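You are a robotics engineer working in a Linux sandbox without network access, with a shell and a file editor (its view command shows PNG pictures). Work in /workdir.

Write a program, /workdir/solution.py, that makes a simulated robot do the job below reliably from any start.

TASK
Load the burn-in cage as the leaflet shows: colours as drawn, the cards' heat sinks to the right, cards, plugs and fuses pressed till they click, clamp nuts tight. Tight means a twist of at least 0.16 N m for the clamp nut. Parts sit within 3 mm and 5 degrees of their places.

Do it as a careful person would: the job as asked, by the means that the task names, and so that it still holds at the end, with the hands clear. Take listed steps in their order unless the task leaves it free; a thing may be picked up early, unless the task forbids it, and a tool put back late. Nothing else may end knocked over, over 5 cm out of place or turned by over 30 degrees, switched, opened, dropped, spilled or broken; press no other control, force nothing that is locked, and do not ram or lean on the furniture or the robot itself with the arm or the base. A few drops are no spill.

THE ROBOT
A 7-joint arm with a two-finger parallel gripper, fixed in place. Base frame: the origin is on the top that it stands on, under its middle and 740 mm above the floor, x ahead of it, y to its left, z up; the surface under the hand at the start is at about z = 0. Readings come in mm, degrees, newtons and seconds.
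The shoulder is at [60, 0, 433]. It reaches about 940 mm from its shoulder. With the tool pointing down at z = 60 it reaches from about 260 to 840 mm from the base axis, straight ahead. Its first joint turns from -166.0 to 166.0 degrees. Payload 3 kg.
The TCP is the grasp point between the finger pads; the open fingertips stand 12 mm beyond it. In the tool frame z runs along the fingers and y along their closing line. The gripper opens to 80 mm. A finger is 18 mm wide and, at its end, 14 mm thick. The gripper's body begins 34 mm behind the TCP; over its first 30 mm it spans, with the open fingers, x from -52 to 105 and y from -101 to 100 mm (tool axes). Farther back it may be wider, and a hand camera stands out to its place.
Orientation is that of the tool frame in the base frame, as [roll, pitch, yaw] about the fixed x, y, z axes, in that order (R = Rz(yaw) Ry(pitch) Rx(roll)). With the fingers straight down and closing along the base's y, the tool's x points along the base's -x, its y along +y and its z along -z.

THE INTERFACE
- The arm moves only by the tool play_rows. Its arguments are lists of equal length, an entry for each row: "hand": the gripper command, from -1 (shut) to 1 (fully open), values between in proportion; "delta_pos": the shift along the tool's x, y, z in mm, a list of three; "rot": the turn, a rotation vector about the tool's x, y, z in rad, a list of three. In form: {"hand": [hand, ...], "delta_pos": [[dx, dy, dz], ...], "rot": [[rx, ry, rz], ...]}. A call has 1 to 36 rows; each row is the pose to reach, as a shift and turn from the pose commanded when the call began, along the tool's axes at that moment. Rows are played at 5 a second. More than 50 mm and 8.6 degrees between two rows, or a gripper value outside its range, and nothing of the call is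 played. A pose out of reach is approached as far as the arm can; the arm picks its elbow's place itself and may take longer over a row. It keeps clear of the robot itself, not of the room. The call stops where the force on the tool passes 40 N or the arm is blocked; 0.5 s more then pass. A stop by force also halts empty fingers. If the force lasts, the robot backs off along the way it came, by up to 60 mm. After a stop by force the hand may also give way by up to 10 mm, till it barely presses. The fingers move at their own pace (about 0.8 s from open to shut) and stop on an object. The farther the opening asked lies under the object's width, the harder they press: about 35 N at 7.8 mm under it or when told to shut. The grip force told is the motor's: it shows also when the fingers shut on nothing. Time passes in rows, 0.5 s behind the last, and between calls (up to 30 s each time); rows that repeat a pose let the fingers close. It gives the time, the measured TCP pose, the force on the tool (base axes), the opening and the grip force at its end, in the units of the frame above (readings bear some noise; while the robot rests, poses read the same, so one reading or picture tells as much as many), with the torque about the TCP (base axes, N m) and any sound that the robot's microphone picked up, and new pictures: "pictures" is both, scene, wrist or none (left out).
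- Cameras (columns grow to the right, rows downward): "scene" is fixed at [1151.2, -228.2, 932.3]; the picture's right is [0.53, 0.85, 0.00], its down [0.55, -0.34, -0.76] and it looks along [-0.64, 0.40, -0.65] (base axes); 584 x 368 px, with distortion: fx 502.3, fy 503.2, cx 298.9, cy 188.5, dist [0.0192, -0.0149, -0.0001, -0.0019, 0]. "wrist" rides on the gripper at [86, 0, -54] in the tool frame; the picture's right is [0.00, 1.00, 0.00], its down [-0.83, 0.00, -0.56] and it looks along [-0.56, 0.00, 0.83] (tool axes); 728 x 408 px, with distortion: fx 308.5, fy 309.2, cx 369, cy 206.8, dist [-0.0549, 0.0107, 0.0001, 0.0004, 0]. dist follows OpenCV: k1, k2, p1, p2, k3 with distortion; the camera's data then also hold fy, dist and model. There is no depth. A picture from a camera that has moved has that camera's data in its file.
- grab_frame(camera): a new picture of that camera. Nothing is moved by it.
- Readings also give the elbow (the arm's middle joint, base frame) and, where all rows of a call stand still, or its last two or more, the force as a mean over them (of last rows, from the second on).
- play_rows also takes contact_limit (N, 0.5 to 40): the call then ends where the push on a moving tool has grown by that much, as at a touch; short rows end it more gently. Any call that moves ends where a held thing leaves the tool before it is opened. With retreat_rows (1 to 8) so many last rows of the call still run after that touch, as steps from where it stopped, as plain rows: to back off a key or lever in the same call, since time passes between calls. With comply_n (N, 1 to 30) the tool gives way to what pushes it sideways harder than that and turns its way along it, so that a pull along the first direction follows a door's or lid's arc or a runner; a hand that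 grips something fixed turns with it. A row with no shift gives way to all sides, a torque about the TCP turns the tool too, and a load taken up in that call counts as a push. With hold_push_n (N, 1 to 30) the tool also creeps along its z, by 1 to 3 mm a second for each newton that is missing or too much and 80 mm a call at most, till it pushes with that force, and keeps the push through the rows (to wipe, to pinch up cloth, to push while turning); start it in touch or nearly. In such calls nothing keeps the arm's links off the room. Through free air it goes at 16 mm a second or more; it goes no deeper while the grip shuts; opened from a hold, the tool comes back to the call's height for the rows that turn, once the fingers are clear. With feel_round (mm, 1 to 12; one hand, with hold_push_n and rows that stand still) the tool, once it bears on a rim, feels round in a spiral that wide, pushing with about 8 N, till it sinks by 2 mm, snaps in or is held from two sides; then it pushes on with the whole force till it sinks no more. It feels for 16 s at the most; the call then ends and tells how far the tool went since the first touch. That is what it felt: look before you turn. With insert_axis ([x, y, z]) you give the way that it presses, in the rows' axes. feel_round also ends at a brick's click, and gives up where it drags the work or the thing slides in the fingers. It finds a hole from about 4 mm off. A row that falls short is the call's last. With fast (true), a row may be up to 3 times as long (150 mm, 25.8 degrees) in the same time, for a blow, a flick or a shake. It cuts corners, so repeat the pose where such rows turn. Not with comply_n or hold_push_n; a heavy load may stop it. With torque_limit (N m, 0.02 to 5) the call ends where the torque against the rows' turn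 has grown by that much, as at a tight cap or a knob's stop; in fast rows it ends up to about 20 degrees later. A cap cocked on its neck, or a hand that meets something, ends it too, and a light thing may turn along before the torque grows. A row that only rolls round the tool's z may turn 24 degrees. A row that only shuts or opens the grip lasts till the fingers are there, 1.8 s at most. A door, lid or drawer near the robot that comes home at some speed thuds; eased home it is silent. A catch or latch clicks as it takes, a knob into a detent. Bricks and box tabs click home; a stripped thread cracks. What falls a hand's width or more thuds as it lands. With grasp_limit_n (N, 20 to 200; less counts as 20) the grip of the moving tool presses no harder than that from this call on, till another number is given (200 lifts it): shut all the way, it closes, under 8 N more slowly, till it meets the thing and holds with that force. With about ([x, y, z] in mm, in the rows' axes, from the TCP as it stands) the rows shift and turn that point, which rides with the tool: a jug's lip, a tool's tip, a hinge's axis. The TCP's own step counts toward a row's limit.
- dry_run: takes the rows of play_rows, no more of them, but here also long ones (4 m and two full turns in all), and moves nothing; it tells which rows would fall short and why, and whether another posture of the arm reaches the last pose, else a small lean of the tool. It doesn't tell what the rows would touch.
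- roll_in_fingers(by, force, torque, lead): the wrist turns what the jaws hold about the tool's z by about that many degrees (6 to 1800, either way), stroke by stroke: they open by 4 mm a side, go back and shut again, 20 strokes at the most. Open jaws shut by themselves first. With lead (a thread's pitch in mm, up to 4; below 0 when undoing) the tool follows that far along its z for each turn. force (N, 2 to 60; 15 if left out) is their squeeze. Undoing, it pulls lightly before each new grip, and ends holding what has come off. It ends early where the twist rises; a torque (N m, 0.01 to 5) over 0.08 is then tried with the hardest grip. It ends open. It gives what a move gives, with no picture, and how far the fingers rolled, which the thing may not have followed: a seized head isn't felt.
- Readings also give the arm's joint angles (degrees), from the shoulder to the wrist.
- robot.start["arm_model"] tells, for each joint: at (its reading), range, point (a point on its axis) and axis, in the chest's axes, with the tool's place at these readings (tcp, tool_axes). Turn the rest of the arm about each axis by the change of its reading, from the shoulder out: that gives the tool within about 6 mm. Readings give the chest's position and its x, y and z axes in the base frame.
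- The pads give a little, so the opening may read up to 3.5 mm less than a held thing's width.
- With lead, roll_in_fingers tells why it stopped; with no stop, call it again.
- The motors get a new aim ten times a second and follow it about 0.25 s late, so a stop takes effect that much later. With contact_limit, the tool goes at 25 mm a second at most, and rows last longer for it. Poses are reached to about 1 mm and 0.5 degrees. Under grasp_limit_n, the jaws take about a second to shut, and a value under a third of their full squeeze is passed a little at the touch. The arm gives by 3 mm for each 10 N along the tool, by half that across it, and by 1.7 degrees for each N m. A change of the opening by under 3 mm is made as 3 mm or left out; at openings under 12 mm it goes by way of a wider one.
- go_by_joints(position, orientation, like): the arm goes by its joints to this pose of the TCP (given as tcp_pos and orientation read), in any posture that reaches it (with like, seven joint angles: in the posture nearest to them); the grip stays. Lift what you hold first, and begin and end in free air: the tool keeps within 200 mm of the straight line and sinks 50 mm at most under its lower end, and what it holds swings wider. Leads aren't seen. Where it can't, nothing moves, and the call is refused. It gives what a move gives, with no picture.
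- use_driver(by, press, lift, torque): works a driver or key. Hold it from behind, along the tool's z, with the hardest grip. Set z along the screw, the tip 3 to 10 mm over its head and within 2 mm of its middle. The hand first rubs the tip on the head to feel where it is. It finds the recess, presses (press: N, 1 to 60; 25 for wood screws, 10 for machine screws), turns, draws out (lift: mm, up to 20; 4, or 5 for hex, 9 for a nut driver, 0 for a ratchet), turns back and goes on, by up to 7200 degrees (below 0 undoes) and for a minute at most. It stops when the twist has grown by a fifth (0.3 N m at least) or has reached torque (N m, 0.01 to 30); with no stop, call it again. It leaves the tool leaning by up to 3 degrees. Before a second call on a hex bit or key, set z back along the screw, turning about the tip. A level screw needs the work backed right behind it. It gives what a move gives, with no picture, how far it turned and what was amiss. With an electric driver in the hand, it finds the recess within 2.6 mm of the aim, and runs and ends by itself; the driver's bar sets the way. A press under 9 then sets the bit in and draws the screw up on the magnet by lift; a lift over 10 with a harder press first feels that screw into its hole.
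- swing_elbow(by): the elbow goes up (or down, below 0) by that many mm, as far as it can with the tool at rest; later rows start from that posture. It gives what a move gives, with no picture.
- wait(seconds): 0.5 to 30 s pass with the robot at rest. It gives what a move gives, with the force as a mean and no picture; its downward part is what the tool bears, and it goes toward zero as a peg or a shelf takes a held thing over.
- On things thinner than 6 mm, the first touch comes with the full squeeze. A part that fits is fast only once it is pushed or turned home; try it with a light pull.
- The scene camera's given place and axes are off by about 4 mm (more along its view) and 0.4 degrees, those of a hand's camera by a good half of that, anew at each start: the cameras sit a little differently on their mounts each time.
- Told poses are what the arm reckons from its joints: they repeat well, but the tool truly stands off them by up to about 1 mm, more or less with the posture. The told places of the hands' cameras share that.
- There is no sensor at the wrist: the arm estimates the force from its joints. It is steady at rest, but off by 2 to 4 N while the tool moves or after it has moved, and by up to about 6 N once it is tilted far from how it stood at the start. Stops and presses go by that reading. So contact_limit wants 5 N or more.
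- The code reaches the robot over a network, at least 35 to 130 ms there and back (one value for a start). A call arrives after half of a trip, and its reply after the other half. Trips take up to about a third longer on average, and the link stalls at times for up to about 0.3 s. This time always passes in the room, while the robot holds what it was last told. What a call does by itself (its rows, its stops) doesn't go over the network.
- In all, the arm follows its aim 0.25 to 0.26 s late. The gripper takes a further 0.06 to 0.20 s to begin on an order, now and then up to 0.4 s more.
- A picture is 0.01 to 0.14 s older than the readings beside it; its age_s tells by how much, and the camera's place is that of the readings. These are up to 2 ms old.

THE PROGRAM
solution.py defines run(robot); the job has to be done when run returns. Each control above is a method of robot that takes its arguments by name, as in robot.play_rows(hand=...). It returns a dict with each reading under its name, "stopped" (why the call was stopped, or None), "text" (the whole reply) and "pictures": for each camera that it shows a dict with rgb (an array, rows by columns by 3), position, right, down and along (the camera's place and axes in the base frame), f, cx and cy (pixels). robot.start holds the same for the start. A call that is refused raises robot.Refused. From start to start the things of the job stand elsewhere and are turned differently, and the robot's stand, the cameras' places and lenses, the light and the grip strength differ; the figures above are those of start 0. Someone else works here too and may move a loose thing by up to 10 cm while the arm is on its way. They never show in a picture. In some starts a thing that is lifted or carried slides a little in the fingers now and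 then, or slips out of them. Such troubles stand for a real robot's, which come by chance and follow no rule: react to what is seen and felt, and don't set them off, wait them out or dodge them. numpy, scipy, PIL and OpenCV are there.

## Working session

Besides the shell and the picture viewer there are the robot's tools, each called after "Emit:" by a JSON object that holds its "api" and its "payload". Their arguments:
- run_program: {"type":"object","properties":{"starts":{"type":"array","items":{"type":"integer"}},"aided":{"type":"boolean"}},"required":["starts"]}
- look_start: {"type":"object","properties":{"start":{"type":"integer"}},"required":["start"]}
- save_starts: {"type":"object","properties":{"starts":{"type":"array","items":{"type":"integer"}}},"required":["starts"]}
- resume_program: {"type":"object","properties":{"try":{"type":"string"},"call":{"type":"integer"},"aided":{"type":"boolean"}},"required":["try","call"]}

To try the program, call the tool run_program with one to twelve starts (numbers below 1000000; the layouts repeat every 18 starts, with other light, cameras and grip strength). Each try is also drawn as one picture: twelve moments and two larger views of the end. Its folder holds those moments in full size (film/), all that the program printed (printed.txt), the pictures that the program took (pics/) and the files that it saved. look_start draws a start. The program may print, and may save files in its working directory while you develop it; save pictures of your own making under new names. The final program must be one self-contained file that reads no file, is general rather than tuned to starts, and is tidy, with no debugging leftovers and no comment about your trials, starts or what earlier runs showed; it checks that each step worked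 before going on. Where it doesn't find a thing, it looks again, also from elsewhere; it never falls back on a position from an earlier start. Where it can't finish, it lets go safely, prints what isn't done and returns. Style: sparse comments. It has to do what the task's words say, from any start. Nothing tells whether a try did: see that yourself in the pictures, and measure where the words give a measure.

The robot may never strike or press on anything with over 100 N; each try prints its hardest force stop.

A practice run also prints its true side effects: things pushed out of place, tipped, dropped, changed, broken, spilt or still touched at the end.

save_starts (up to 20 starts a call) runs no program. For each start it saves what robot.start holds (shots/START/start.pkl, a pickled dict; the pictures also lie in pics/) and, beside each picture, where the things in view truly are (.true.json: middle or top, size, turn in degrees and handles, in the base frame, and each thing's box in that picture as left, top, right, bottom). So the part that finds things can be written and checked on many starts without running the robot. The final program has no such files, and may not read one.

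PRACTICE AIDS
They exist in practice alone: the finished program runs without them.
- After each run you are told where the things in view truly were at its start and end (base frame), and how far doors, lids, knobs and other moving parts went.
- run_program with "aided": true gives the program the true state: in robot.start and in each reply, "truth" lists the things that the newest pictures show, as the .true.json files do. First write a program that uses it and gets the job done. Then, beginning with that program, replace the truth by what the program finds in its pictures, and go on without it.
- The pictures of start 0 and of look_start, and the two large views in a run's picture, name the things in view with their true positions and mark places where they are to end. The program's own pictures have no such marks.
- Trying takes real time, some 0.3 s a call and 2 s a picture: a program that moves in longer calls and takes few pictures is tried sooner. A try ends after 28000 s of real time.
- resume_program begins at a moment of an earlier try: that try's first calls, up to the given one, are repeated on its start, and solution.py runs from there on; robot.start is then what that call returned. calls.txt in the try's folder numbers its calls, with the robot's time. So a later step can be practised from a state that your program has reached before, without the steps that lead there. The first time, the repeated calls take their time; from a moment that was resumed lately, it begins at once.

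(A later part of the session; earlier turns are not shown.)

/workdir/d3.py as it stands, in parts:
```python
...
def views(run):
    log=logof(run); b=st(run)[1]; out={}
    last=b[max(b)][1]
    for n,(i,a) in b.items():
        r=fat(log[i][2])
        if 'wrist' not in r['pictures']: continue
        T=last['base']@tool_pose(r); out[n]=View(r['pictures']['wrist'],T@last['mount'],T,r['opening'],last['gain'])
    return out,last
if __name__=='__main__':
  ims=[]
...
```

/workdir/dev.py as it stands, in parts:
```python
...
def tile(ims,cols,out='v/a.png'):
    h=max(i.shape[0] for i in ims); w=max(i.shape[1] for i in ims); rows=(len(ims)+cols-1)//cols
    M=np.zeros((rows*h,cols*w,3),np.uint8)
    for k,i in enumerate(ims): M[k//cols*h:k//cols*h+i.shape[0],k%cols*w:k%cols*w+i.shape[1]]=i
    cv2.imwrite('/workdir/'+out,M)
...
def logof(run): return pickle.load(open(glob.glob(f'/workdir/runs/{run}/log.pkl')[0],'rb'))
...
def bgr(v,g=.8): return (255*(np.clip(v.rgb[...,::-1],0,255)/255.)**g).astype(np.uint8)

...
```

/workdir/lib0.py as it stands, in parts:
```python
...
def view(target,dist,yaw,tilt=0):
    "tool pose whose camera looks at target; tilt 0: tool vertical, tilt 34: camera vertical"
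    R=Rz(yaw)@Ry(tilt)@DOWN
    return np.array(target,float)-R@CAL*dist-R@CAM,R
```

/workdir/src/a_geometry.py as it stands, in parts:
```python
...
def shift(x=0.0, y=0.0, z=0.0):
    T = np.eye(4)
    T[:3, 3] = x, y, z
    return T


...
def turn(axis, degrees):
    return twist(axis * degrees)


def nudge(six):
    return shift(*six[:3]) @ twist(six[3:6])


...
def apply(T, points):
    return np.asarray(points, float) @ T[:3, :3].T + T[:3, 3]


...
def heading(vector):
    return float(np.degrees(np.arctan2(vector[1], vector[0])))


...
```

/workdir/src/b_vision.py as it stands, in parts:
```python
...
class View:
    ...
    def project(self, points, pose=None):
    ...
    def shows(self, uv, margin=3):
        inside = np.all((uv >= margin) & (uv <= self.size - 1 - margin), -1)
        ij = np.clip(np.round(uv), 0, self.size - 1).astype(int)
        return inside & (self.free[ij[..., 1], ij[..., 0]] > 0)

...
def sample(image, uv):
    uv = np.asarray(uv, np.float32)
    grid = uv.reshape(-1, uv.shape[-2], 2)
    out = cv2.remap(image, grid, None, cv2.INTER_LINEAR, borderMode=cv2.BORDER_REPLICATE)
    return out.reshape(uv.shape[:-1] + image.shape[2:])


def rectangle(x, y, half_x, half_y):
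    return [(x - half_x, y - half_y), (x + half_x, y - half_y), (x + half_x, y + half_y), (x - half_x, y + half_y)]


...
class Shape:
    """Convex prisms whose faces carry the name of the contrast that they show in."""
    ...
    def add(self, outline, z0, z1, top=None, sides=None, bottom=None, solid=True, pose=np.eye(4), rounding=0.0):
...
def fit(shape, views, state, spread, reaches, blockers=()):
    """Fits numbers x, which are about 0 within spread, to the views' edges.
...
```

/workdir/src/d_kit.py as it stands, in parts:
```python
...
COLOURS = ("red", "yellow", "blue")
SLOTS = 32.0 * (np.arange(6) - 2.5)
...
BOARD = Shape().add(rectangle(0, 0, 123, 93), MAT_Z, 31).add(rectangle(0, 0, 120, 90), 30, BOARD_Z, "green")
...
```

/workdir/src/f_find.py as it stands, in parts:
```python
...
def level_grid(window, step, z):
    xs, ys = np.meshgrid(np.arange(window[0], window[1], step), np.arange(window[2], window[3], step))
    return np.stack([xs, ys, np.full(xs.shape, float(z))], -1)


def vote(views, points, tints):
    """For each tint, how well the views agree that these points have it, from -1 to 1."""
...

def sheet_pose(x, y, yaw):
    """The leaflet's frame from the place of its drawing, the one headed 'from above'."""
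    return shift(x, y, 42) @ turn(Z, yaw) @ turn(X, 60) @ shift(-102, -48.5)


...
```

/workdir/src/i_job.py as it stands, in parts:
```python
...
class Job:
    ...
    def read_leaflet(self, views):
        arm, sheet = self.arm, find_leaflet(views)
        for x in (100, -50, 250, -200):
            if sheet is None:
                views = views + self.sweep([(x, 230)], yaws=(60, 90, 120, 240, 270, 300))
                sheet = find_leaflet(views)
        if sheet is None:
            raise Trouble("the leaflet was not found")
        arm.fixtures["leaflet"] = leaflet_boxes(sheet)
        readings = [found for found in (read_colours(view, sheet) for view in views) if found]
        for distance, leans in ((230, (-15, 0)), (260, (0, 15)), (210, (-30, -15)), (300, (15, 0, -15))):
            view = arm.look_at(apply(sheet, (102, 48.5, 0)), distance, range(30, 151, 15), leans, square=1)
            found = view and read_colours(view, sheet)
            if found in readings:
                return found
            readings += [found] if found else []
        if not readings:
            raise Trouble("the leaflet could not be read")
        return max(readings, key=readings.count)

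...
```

View /workdir/v/a.png

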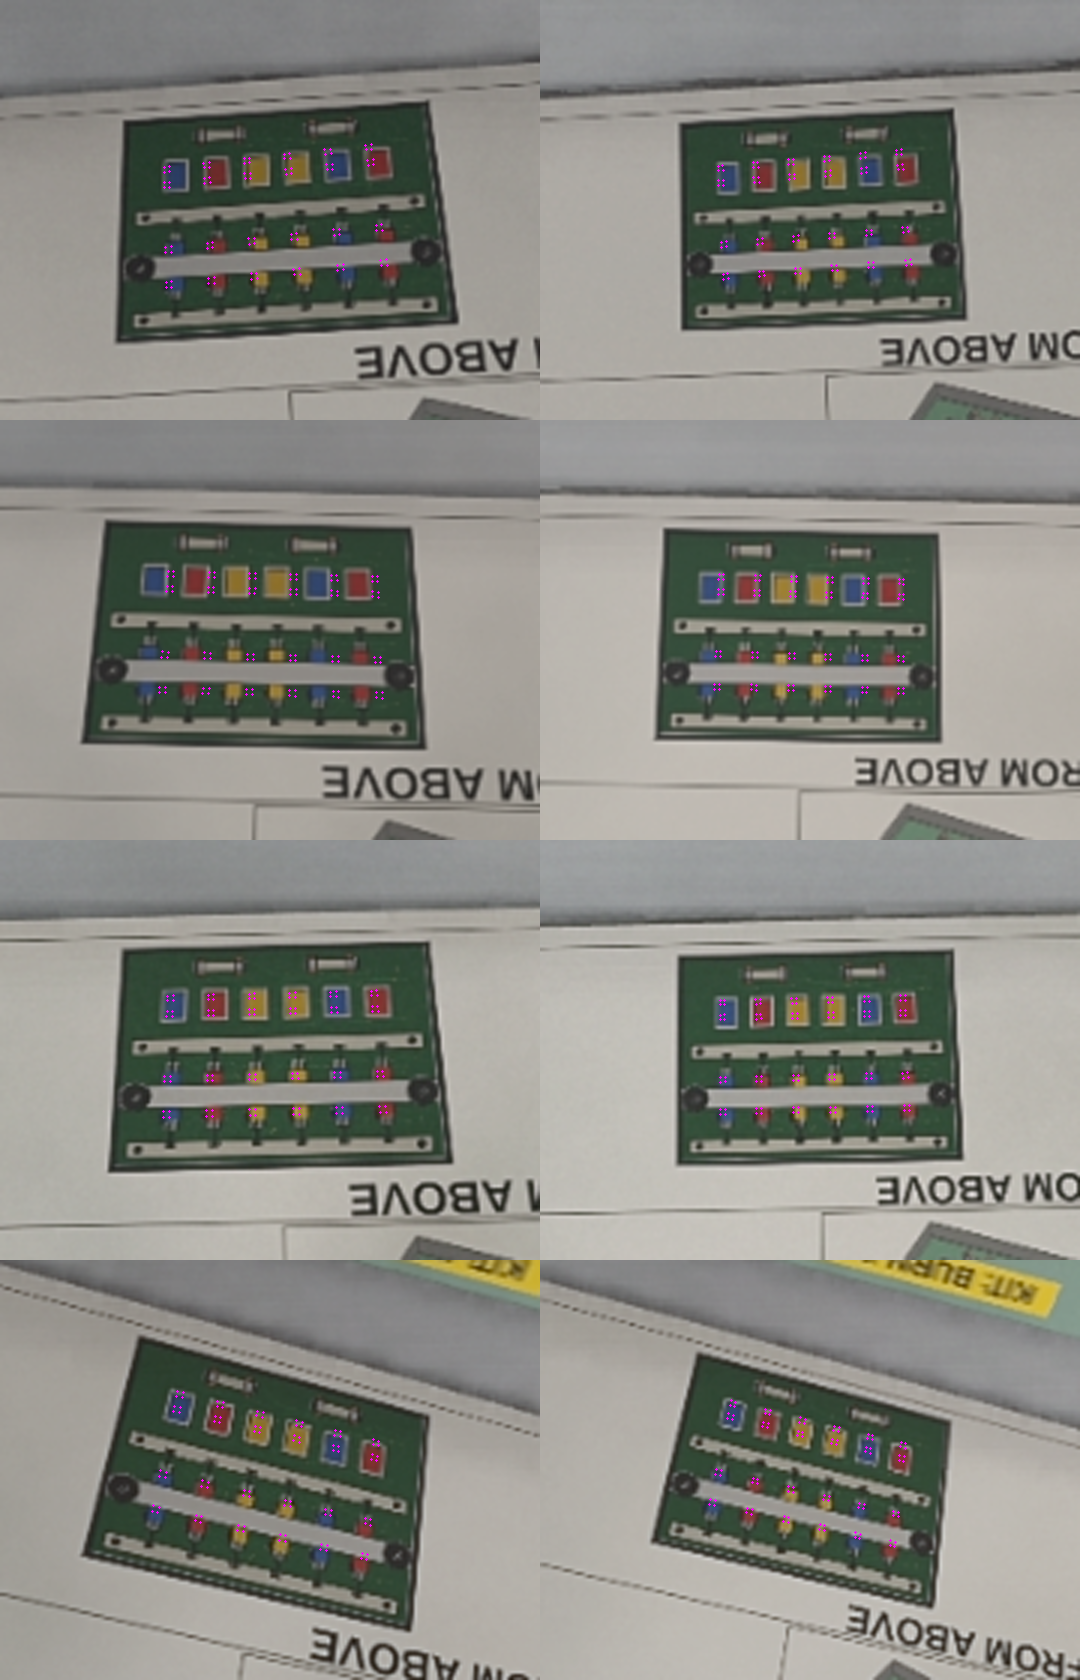

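```bash
cd /workdir && python3 - <<'E'
s=open('src/f_find.py').read()
a=s.index('def sheet_pose'); 
s=s[:a]+'''DRAWING_AT = np.array([102, 48.5, 0])
DRAWING = Shape().add(rectangle(*DRAWING_AT[:2], 46, 34.8), -1, 0, "hole", solid=False)


def sheet_pose(x, y, yaw):
    """The leaflet's frame from the place of its drawing, the one headed 'from above'."""
    return shift(x, y, 42) @ turn(Z, yaw) @ turn(X, 60) @ shift(*-DRAWING_AT)


def find_leaflet(views):
    """The leaflet's pose, or None."""
    green = [(x, y) for x in np.linspace(-41, 41, 7) for y in (-31.5, -7.5)] + [(x, y) for x in (-39, 39) for y in (-20, 3, 23)]
    paper = [(x, y) for x in np.linspace(-42, 42, 5) for y in (-39, 39)] + [(x, y) for x in (-50, 50) for y in (-30, -10, 10, 30)]
    probes = DRAWING_AT + np.array([(x, y, 0) for x, y in green + paper])
    weights = np.r_[np.ones(len(green)) / len(green), -np.ones(len(paper)) / len(paper)] / 2
    places, best = level_grid((-320, 340, 215, 330), 4, 0).reshape(-1, 1, 3), (0.45, None)
    for yaw in (-12, -6, 0, 6, 12):
        scores = vote(views, places + apply(sheet_pose(0, 0, yaw), probes), ["mat"])["mat"] @ weights
        if scores.max() > best[0]:
            best = scores.max(), np.r_[places[np.argmax(scores), 0, :2], yaw]
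    if best[1] is None:
        return None
    x, share = fit(DRAWING, views, lambda x: (apply(sheet_pose(*best[1] + x), DRAWING.corners), [v.pose for v in views]),
                   (4, 4, 4), (10, 8, 6, 4, 3, 2), [(BOARD, BOARD.corners)])
    return sheet_pose(*best[1] + x) if share > 0.3 else None


def read_colours(view, sheet):
    """The cards' and the plugs' colours from left to right, or None if one of them is unclear."""
    def placed(x):
        return sheet @ shift(*DRAWING_AT) @ nudge(x) @ shift(*-DRAWING_AT)

    x, share = fit(DRAWING, [view], lambda x: (apply(placed(x), DRAWING.corners), [view.pose]), (4, 4, 4, 3, 3, 3), (12, 9, 6, 4, 3, 2))
    rows = []
    for heights in ((55.5, 56.5, 57.5, 66, 67, 68), (30.5, 32, 33.5, 35, 36.5)):
        spots = [[(DRAWING_AT[0] + slot * 11.8 / 32 + dx, y, 0) for y in heights for dx in (-2, -1, 0, 1, 2)] for slot in SLOTS]
        uv = view.project(apply(placed(x), spots))
        red, green, blue = np.moveaxis(sample(view.rgb, uv), -1, 0)
        marks = np.array([red - green, np.minimum(red, green) - blue, blue - (red + green) / 2]) / (red + green + blue + 20)
        marks = np.percentile(marks, 75, axis=-1)
        _, second, first = np.sort(marks, 0)
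        if share < 0.5 or not view.shows(uv).all() or first.min() < 0.04 or np.any(first < 1.4 * second):
            return None
        rows.append([COLOURS[k] for k in np.argmax(marks, 0)])
    return rows
'''
open('src/f_find.py','w').write(s)
s=open('src/i_job.py').read()
s=s.replace("apply(sheet, (102, 48.5, 0))","apply(sheet, DRAWING_AT)")
open('src/i_job.py','w').write(s)
E
cat > d4.py <<'E'
from d3 import *
for s in ['009_start%d'%k for k in (18,19,20,27,29,32)]+['008_start1']:
    V,a=views(s); ks=sorted(V)[:20]
    sheet=find_leaflet([V[k] for k in ks[1:16]]); print(s,apply(sheet,(102,48.5,0)),round(heading(sheet[:,0]),1),end=' ')
    for k in ks:
        r=read_colours(V[k],sheet)
        if r: print(k,'/'.join(''.join(c[0] for c in row) for row in r),end=' ')
    print()
E
python3 d4.py; grep '^#\|^  T' runs/009_start27/trace.txt | sed 's/  */ /g' | cut -c1-400
```

```text
009_start18 [161.76 262.52  42.  ] 3.8 16 rbyyrb/rbyyrb 32 rbyyrb/rbyyrb 43 rbyyrb/rbyyrb 45 rbyyrb/rbyyrb 47 rbyyrb/rbyyrb 
009_start19 [ 83.78 252.31  42.  ] -0.5 3 rbyyrb/rbyyrb 13 rbyyrb/rbyyrb 24 rbyyrb/rbyyrb 28 rbyyrb/rbyyrb 37 rbyyrb/rbyyrb 39 rbyyrb/rbyyrb 41 rbyyrb/rbyyrb 
009_start20 [ 84.75 272.83  42.  ] 1.6 3 rbyyrb/rbyyrb 25 rbyyrb/rbyyrb 28 rbyyrb/rbyyrb 40 rbyyrb/rbyyrb 42 rbyyrb/rbyyrb 
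009_start27 [ 65.18 237.55  42.  ] -3.2 6 rbyyrb/rbyyrb 11 rbyyrb/rbyyrb 22 rbyyrb/rbyyrb 24 rbyyrb/rbyyrb 26 rbyyrb/rbyyrb 37 rbyyrb/rbyyrb 
009_start29 [161.07 266.88  42.  ] 3.5 31 rbyyrb/rbyyrb 42 rbyyrb/rbyyrb 44 rbyyrb/rbyyrb 46 rbyyrb/rbyyrb 
009_start32 [ 10.66 243.08  42.  ] -0.6 3 rbyyrb/rbyyrb 7 rbyyrb/rbyyrb 25 rbyyrb/rbyyrb 27 rbyyrb/rbyyrb 38 rbyyrb/rbyyrb 40 rbyyrb/rbyyrb 42 rbyyrb/rbyyrb 
008_start1 [ 77.89 254.27  42.  ] -0.6 3 rbyyrb/rbyyrb 7 rbyyrb/rbyyrb 24 rbyyrb/rbyyrb 29 rbyyrb/rbyyrb 38 rbyyrb/rbyyrb 
# stock [('guide', [-258.0, 96.0, 33.0], 0.66), ('guide', [-258.0, 152.0, 33.0], 0.6), ('blue card', [-354.0, 18.0, 50.0], 0.61), ('yellow card', [-210.0, 18.0, 50.0], 0.56), ('blue card', [-282.0, 18.0, 50.0], 0.55), ('red card', [-174.0, 18.0, 50.0], 0.53), ('red card', [-246.0, 18.0, 50.0], 0.53), ('yellow card', [-318.0, 18.0, 50.0], 0.52), ('blue plug', [290.0, -89.0, 16.0], 0.76), ('red plug
# CHECKPOINT 37 step 0
# move fuse 2 [376, -101, 24] yaw-176 lean0/0 w38+10 c0.0 [-45, -75, 55] yaw90 lean-0/0 w38+10 c2.0
 T cartridge fuse [ 376.7 -101.5 13. ] -86 0
# sight fuse [ 376.53 -101.27 13.14] [0.24 0.36] 1.0
 T cartridge fuse [ 376.7 -101.5 13. ] -86 0
# sight fuse [ 376.56 -101.32 13.14] [0.05 0.21] 0.97
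 T cartridge fuse [-45.5 -74.7 103. ] -180 1
# hold fuse [-0.24 0.18 -0.09 -0.02 -0.17 -0. ] 0.73
# board [ 0.18 -0.13 0. ] -0.07 0.89
 T cartridge fuse [-45.5 -74.7 59. ] -180 1
# hold fuse [ 0.09 0.05 0.07 -0.03 0.02 0.02] 0.57
# board [0.55 0.14 0.05] -0.05 0.84
# set in fuse [-0.91 -0.36 7.12]
 T cartridge fuse [-44.8 -74. 59. ] -180 1
# hold fuse [-0.01 0.03 -0.06 -0.02 -0.01 0.01] 0.57
# board [0.88 0.32 0.07] -0.01 0.84
# set in fuse [-0.55 -0.56 4.95]
# press way [-45, -75, 56] yaw90 lean0/0 w0+0 c0.3
# press 6 4.899999999999999 0
# press 12 4.700000000000003 0
# press 18 1.7999999999999972 1
# CHECKPOINT 64 step 1
# move fuse 2 [316, -5, 24] yaw-11 lean0/0 w38+10 c0.0 [45, -75, 55] yaw90 lean-0/0 w38+10 c2.0
 T blue load plug [275.5 -9.1 23. ] 0 0
# sight fuse [316.34 -5. 13.14] [0.35 0.25] 0.94
 T blue load plug [275.5 -9.1 23. ] 0 0
# sight fuse [316.2 -5.07 13.17] [0.16 0.19] 0.91
 T cartridge fuse [-45.5 -74.7 41. ] -180 17
# hold fuse [-0.07 0.2 -0.16 -0.03 -0.04 0.01] 0.55
# board [0.48 0.13 0.03] -0.01 0.93
 T cartridge fuse [-45.5 -74.7 41. ] -180 17
# hold fuse [ 0.15 0.09 -0.02 -0. 0.05 -0. ] 0.55
# board [ 0.69 0.17 -0.1 ] -0.05 0.92
# set in fuse [-1.13 0.12 4.95]
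# press way [45, -75, 56] yaw90 lean0/0 w0+0 c0.3
# press 6 4.600000000000001 0
# press 12 1.3999999999999986 1
# CHECKPOINT 87 step 2
# move bar 0 [260, 70, 29] yaw-0 lean0/-0 w18+10 c0.1 [0, 37, 127] yaw-0 lean-0/0 w18+10 c0.0
 T hold-down bar [260.5 70.8 20. ] 0 0
# sight bar [259.4 69.93 19.97] [0.84 0.03] 1.0
 T hold-down bar [260.5 70.8 20. ] 0 0
# sight bar [259.29 69.95 19.94] [0.11 0.02] 0.98
 T hold-down bar [ 1.7 36.4 190. ] 0 0
# hold bar [-0.01 0.19 -0.09 -0.02 -0.81 0.18] 0.57
# board [ 0.14 -0.47 0.25] -0.01 0.9
 T hold-down bar [ 2.4 37.1 147. ] 0 1
# hold bar [-0. 0.02 -0.11 -0. -0.1 -0. ] 0.8
# board [ 0.1 -0.46 0.11] -0.02 0.9
# set in bar [-0.41 -0.42 0.83]
# CHECKPOINT 104 step 3
# move nut 0 [179, 127, 26] yaw43 lean0/-0 w23+10 c0.0 [-108, 37, 140] yaw-45 lean-0/0 w23+10 c0.0
 T red load plug [175. -9.2 23. ] 0 0
# sight nut [179.3 127.31 15. ] [0.36 2.22] 1.0
 T red load plug [175. -9.2 23. ] 0 0
# sight nut [179.39 127.09 15.02] [0.23 1.16] 1.0
 T hold-down bar [ 1. 37.1 119. ] 0 0
# hold nut [-0.35 0.32 -0.27 -0.04 0.15 0. ] 1.0
# board [-0.2 -0.65 -0.05] -0.03 0.99
 T hold-down bar [ 1. 37.1 119. ] 0 0
# hold nut [-0.02 0.04 -0.01 -0.02 0.08 -0. ] 1.0
# board [-0.43 -0.48 -0.05] -0.08 0.99
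# set in nut [-0.05 -0.25 5.85]
# rolled time: 298.9
# rolled time: 359.1
# rolled time: 393.8
# CHECKPOINT 124 step 4
# move nut 2 [270, 140, 26] yaw-77 lean-0/0 w23+10 c2.1 [108, 37, 140] yaw-15 lean-0/0 w23+10 c0.0
 T blue load plug [275.5 -9.1 23. ] 0 0
# sight nut [269.59 140.34 14.99] [0.66 1.18] 1.0
 T blue load plug [275.5 -9.1 23. ] 0 0
# sight nut [269.67 140.34 15. ] [0.08 1.1 ] 1.0
 T hold-down bar [ 1. 37.1 119. ] 0 0
# hold nut [ 0.12 0.25 -0.6 -0.04 -0.31 0.01] 1.0
# board [-0.11 -0.19 0.17] -0.02 0.93
 T hold-down bar [ 1. 37.1 119. ] 0 0
# hold nut [ 0.16 0.06 -0.13 -0.01 0.18 0.01] 1.0
# board [-0.07 -0. 0.2 ] -0.02 0.88
# set in nut [-0.12 -0.09 5.33]
# rolled time: 485.9
# rolled time: 545.8
# rolled time: 580.8
# CHECKPOINT 147 step 5
```

```bash
cd /workdir && sed -n '/CHECKPOINT 37/,/CHECKPOINT 64/p' runs/009_start27/trace.txt | grep -v '^#\|^  T' | cut -c1-260| sed 's/  */ /g'; python3 - <<'E'
from dev import *
for n,(name,kw,r) in enumerate(logof('009_start27')):
    if name=='roll_in_fingers': print(n,[l for l in r['text'].split('\n') if not l.startswith(('chest','elbow','joints allow'))], [k for k in r if k not in ('text',)] if n<122 else '')
E
cat runs/009_start27/printed.txt
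```

```text
38 go_b t102 [ 64.7 231. 236. ] F [-0. -0. -0.] o 80.1 q [-34 -2 0 156 34 27 71] 
39 go_b t104 [160.5 25.6 191.5] F [-1. 1. 0.] o 80.1 q [ 1 8 0 153 17 20 -17] 
40 go_b t106 [255.5 -53.4 168.7] F [-1. 1. 0.] o 80.1 q [ 17 13 1 151 8 16 -60] 
41 go_b t108 [ 376.5 -101.7 143.8] F [-1. 1. 1.] o 80.1 q [ 33 18 1 149 -2 13 -103] 
42 go_b t109 [ 376.5 -101.9 94.3] F [-1. 1. 0.] o 80.1 q [ 36 28 -1 146 1 6 -105] 
43 play t110 [ 376.2 -101.7 93.9] F [-1. 1. 0.] o 50.0 q [ 36 28 -1 146 1 6 -105] {'pictures': 'wrist'} 
44 play t112 [ 376.3 -101.1 49.8] F [ 0. -1. 1.] o 46.9 q [ 35 36 0 143 1 1 -105] {'pictures': 'wrist'} 
45 play t114 [ 376.5 -101.3 23.7] F [-0. 0. 2.] o 46.9 q [ 35 41 0 140 0 -2 -105] {'contact_limit': 7} 
46 play t116 [ 376.7 -101.3 23.5] F [-0. 0. 2.] o 37.1 q [ 35 41 0 140 0 -2 -105] 
47 play t117 [ 376.9 -101.1 71.8] F [-1. -2. -0.] o 37.1 q [ 35 32 0 145 0 3 -104] 
48 go_b t120 [ 175.8 -142.5 83.6] F [ 0. -1. -1.] o 37.1 q [ 13 38 1 125 -2 17 -77] 
49 go_b t122 [-44.7 -76.2 113.3] F [-0. -1. 0.] o 37.1 q [ -8 44 1 105 -1 31 -50] 
50 play t123 [-45.7 -75. 113.2] F [ 0. -1. 0.] o 37.1 q [ -8 44 1 105 -1 31 -50] {'pictures': 'wrist'} 
51 play t125 [-45.7 -74.8 69.9] F [ 0. -1. 1.] o 37.1 q [ -8 49 1 102 -2 28 -50] {'pictures': 'wrist'} 
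52 play t126 [-45.6 -74.5 61.5] F [-0. -1. 1.] o 37.1 q [ -8 50 1 102 -2 28 -50] 
53 play t128 [-45.9 -75.1 56.9] F [-0. -0. 2.] o 37.1 q [ -8 51 1 101 -2 27 -50] {'contact_limit': 7} stopped in row 4: the force on the tool changed by as much as was asked; the commanded pose now lies on the row's line, as far along as the tool got
54 play t129 [-44.7 -74.5 69.3] F [-1. -0. 1.] o 37.1 q [ -8 50 1 102 -2 28 -50] {'pictures': 'wrist'} 
55 play t130 [-44.5 -74.3 61.5] F [-1. -2. 2.] o 37.1 q [ -8 50 1 102 -2 28 -50] 
56 play t132 [-45.2 -75.2 54.7] F [-0. -1. -0.] o 37.1 q [ -8 52 1 101 -2 28 -50] {'contact_limit': 7} stopped in row 5: the force on the tool changed by as much as was asked; the commanded pose now lies on the row's line, as far along as the tool got
57 play t133 [-45.7 -75.1 55.7] F [-0. -0. 1.] o 47.9 q [ -8 51 1 101 -2 28 -50] 
58 play t135 [-45.6 -75.5 83.3] F [-0. -0. -1.] o 47.9 q [ -8 48 1 103 -2 30 -50] 
59 play t137 [-45.5 -75.5 83. ] F [ 0. -0. -1.] o 0.0 q [ -8 48 1 103 -2 30 -50] 
60 play t138 [-45.6 -75.5 72.2] F [ 0. -1. 1.] o 0.0 q [ -8 49 1 102 -2 28 -50] 
61 play t141 [-45.6 -76.2 61.4] F [ 0. -1. 2.] o 0.0 q [ -8 51 1 102 -2 28 -50] {'contact_limit': 6} stopped in row 11: the force on the tool changed by as much as was asked; the commanded pose now lies on the row's line, as far along as the tool got
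62 play t142 [-45.5 -76.2 61.2] F [ 0. -1. 2.] o 0.0 q [ -8 51 1 102 -2 28 -50] {'contact_limit': 12} stopped in row 5: the force on the tool changed by as much as was asked; the commanded pose now lies on the row's line, as far along as the tool got
63 play t145 [-46.4 -76. 58.3] F [-1. -2. 2.] o 0.0 q [ -8 51 1 101 -2 27 -50] {'contact_limit': 18} heard: snap; stopped in row 9: the force on the tool changed by as much as was asked; the commanded pose now lies on the row's line, as far along as th
64 play t146 [-46.1 -75.9 93. ] F [ 0. -0. -2.] o 0.0 q [ -8 46 2 104 -2 30 -50] 
120 ['time: 298.9', 'tcp_pos: [657.2, -196.1, 141.5]', 'orientation: [180.0, 0.2, 29.2]', 'contact_force: [0.1, -0.3, 0.8]', 'mean force: [-0.08, -0.18, 0.76]', 'torque: [0.19, 0.0, -0.03]', 'opening: 36.0', 'grip_force: 0.1', 'joint angles: [7.7, 43.4, -26.5, 106.7, 30.2, 37.2, 113.6]', 'fingers rolled: 960.0', 'strokes: 6'] ['stopped', 'time', 'tcp_pos', 'orientation', 'contact_force', 'mean force', 'torque', 'opening', 'grip_force', 'joint angles', 'elbow', 'chest position', 'chest axes', 'fingers rolled', 'strokes', 'truth', 'pictures']
121 ['time: 359.1', 'tcp_pos: [657.4, -196.1, 139.1]', 'orientation: [-179.4, -0.3, 28.5]', 'contact_force: [-0.4, 1.2, -0.8]', 'mean force: [-0.41, 1.21, -0.92]', 'torque: [-0.08, -0.19, 0.02]', 'opening: 35.0', 'grip_force: 0.0', 'joint angles: [8.9, 44.3, -28.0, 106.2, 33.4, 38.1, 112.1]', 'fingers rolled: 900.0', 'strokes: 6'] ['stopped', 'time', 'tcp_pos', 'orientation', 'contact_force', 'mean force', 'torque', 'opening', 'grip_force', 'joint angles', 'elbow', 'chest position', 'chest axes', 'fingers rolled', 'strokes', 'truth', 'pictures']
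122 ['time: 393.8', 'tcp_pos: [657.5, -196.9, 138.1]', 'orientation: [179.7, -0.9, 107.5]', 'contact_force: [-0.5, 0.0, 0.6]', 'mean force: [-0.41, 0.19, 0.65]', 'torque: [0.05, -0.17, -0.1]', 'opening: 35.0', 'grip_force: 0.0', 'joint angles: [-4.6, 40.8, -13.9, 107.2, 17.7, 34.3, 42.4]', 'fingers rolled: 326.0', 'strokes: 4', 'stopped: the twist at the wrist rose to the torque asked for'] 
143 ['time: 485.9', 'tcp_pos: [504.5, -43.6, 141.3]', 'orientation: [179.9, -0.6, 29.1]', 'contact_force: [0.1, 0.6, 1.6]', 'mean force: [0.1, 0.62, 1.46]', 'torque: [0.03, 0.03, 0.05]', 'opening: 35.0', 'grip_force: 0.0', 'joint angles: [28.3, 23.8, -27.1, 144.0, 38.2, 17.6, 117.2]', 'fingers rolled: 990.0', 'strokes: 7'] 
144 ['time: 545.8', 'tcp_pos: [504.8, -43.3, 138.5]', 'orientation: [179.6, 0.4, 28.2]', 'contact_force: [0.3, 0.6, 0.2]', 'mean force: [0.3, 0.44, 0.21]', 'torque: [0.13, 0.13, 0.11]', 'opening: 35.0', 'grip_force: 0.0', 'joint angles: [31.3, 25.1, -29.7, 143.3, 39.1, 18.7, 118.2]', 'fingers rolled: 900.0', 'strokes: 6'] 
145 ['time: 580.8', 'tcp_pos: [504.8, -43.9, 137.4]', 'orientation: [-179.8, 0.4, 134.4]', 'contact_force: [-1.4, 0.4, 0.6]', 'mean force: [-1.45, 0.44, 0.68]', 'torque: [-0.02, -0.05, -0.01]', 'opening: 35.0', 'grip_force: 0.1', 'joint angles: [7.4, 21.3, -10.2, 145.6, 13.9, 13.6, 30.1]', 'fingers rolled: 300.0', 'strokes: 4', 'stopped: the twist at the wrist rose to the torque asked for'] 
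subset done

calls 147 cpu 72
```

View /workdir/runs/009_start27/film.png

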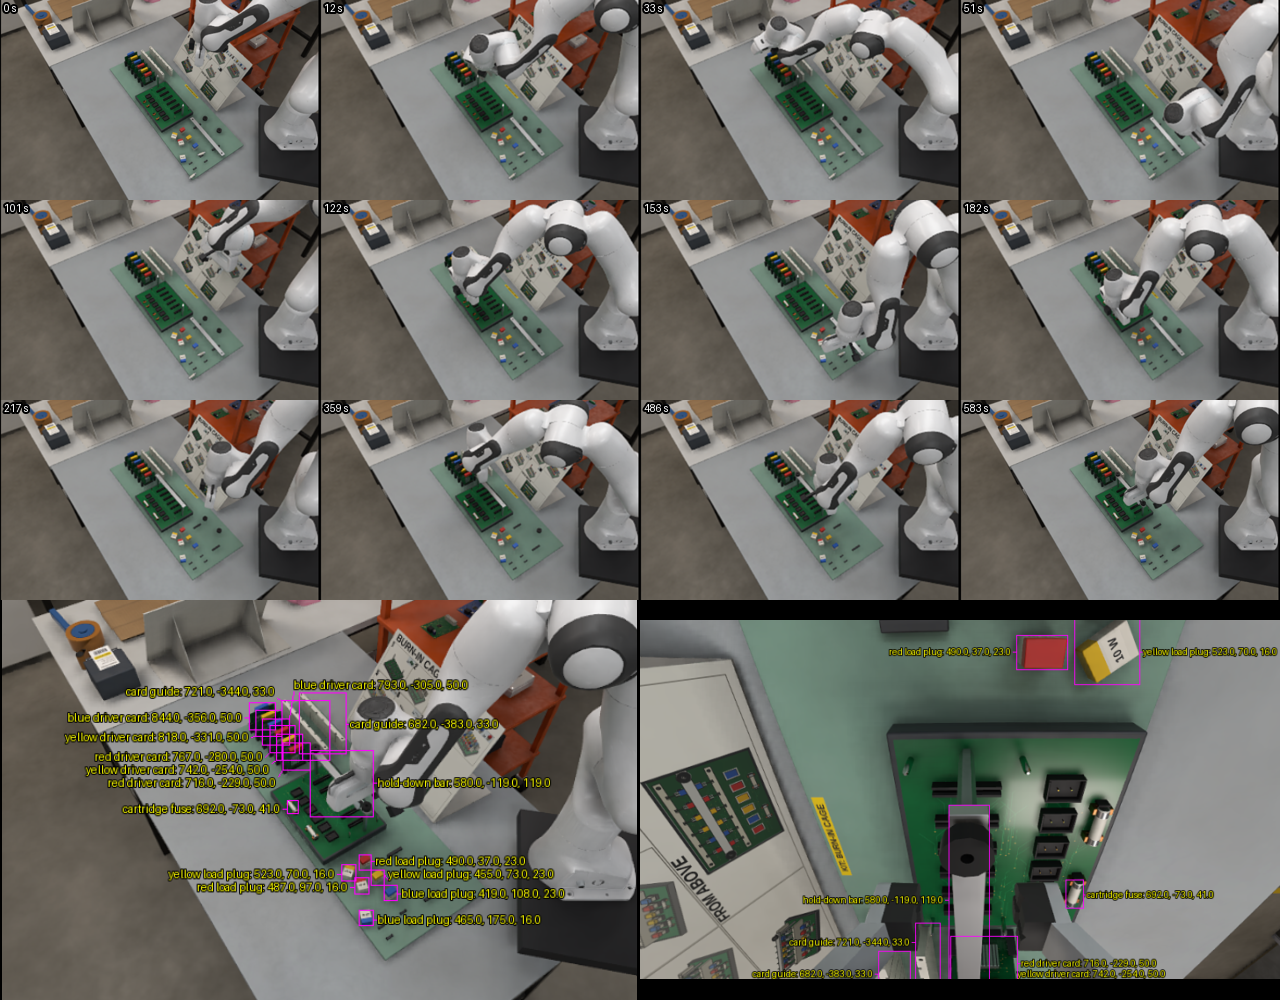

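```bash
cd /workdir && cat > d5.py <<'E'
from d3 import *
V,a=views('009_start27'); print(sorted(V))
ims=[]
def crop(v,P,h=45,s=6):
    c=np.round(v.project(np.array(P,float))).astype(int); c=np.clip(c,h,v.size-h)
    return cv2.resize(bgr(v,.6)[c[1]-h:c[1]+h,c[0]-h:c[0]+h],None,fx=540/(2*h),fy=540/(2*h),interpolation=cv2.INTER_CUBIC)
if __name__=='__main__':
  ks=sorted(V)
  for k,P,h in ((50,(-45,-75,41),60),(50,(45,-75,41),50),(51,(-45,-75,41),80),(ks[ks.index(54)+3],(-45,-75,41),60),(ks[-2],(45,-75,41),40),(ks[-2],(-108,37,130),30)):
    ims.append(crop(V[k],P,h))
  tile(ims,3)
E
python3 d5.py
```

```text
[3, 6, 9, 11, 13, 16, 18, 20, 22, 24, 26, 28, 30, 32, 34, 37, 43, 44, 50, 51, 54, 68, 69, 77, 78, 91, 92, 99, 100, 107, 108, 116, 117, 131, 132, 139, 140]
```

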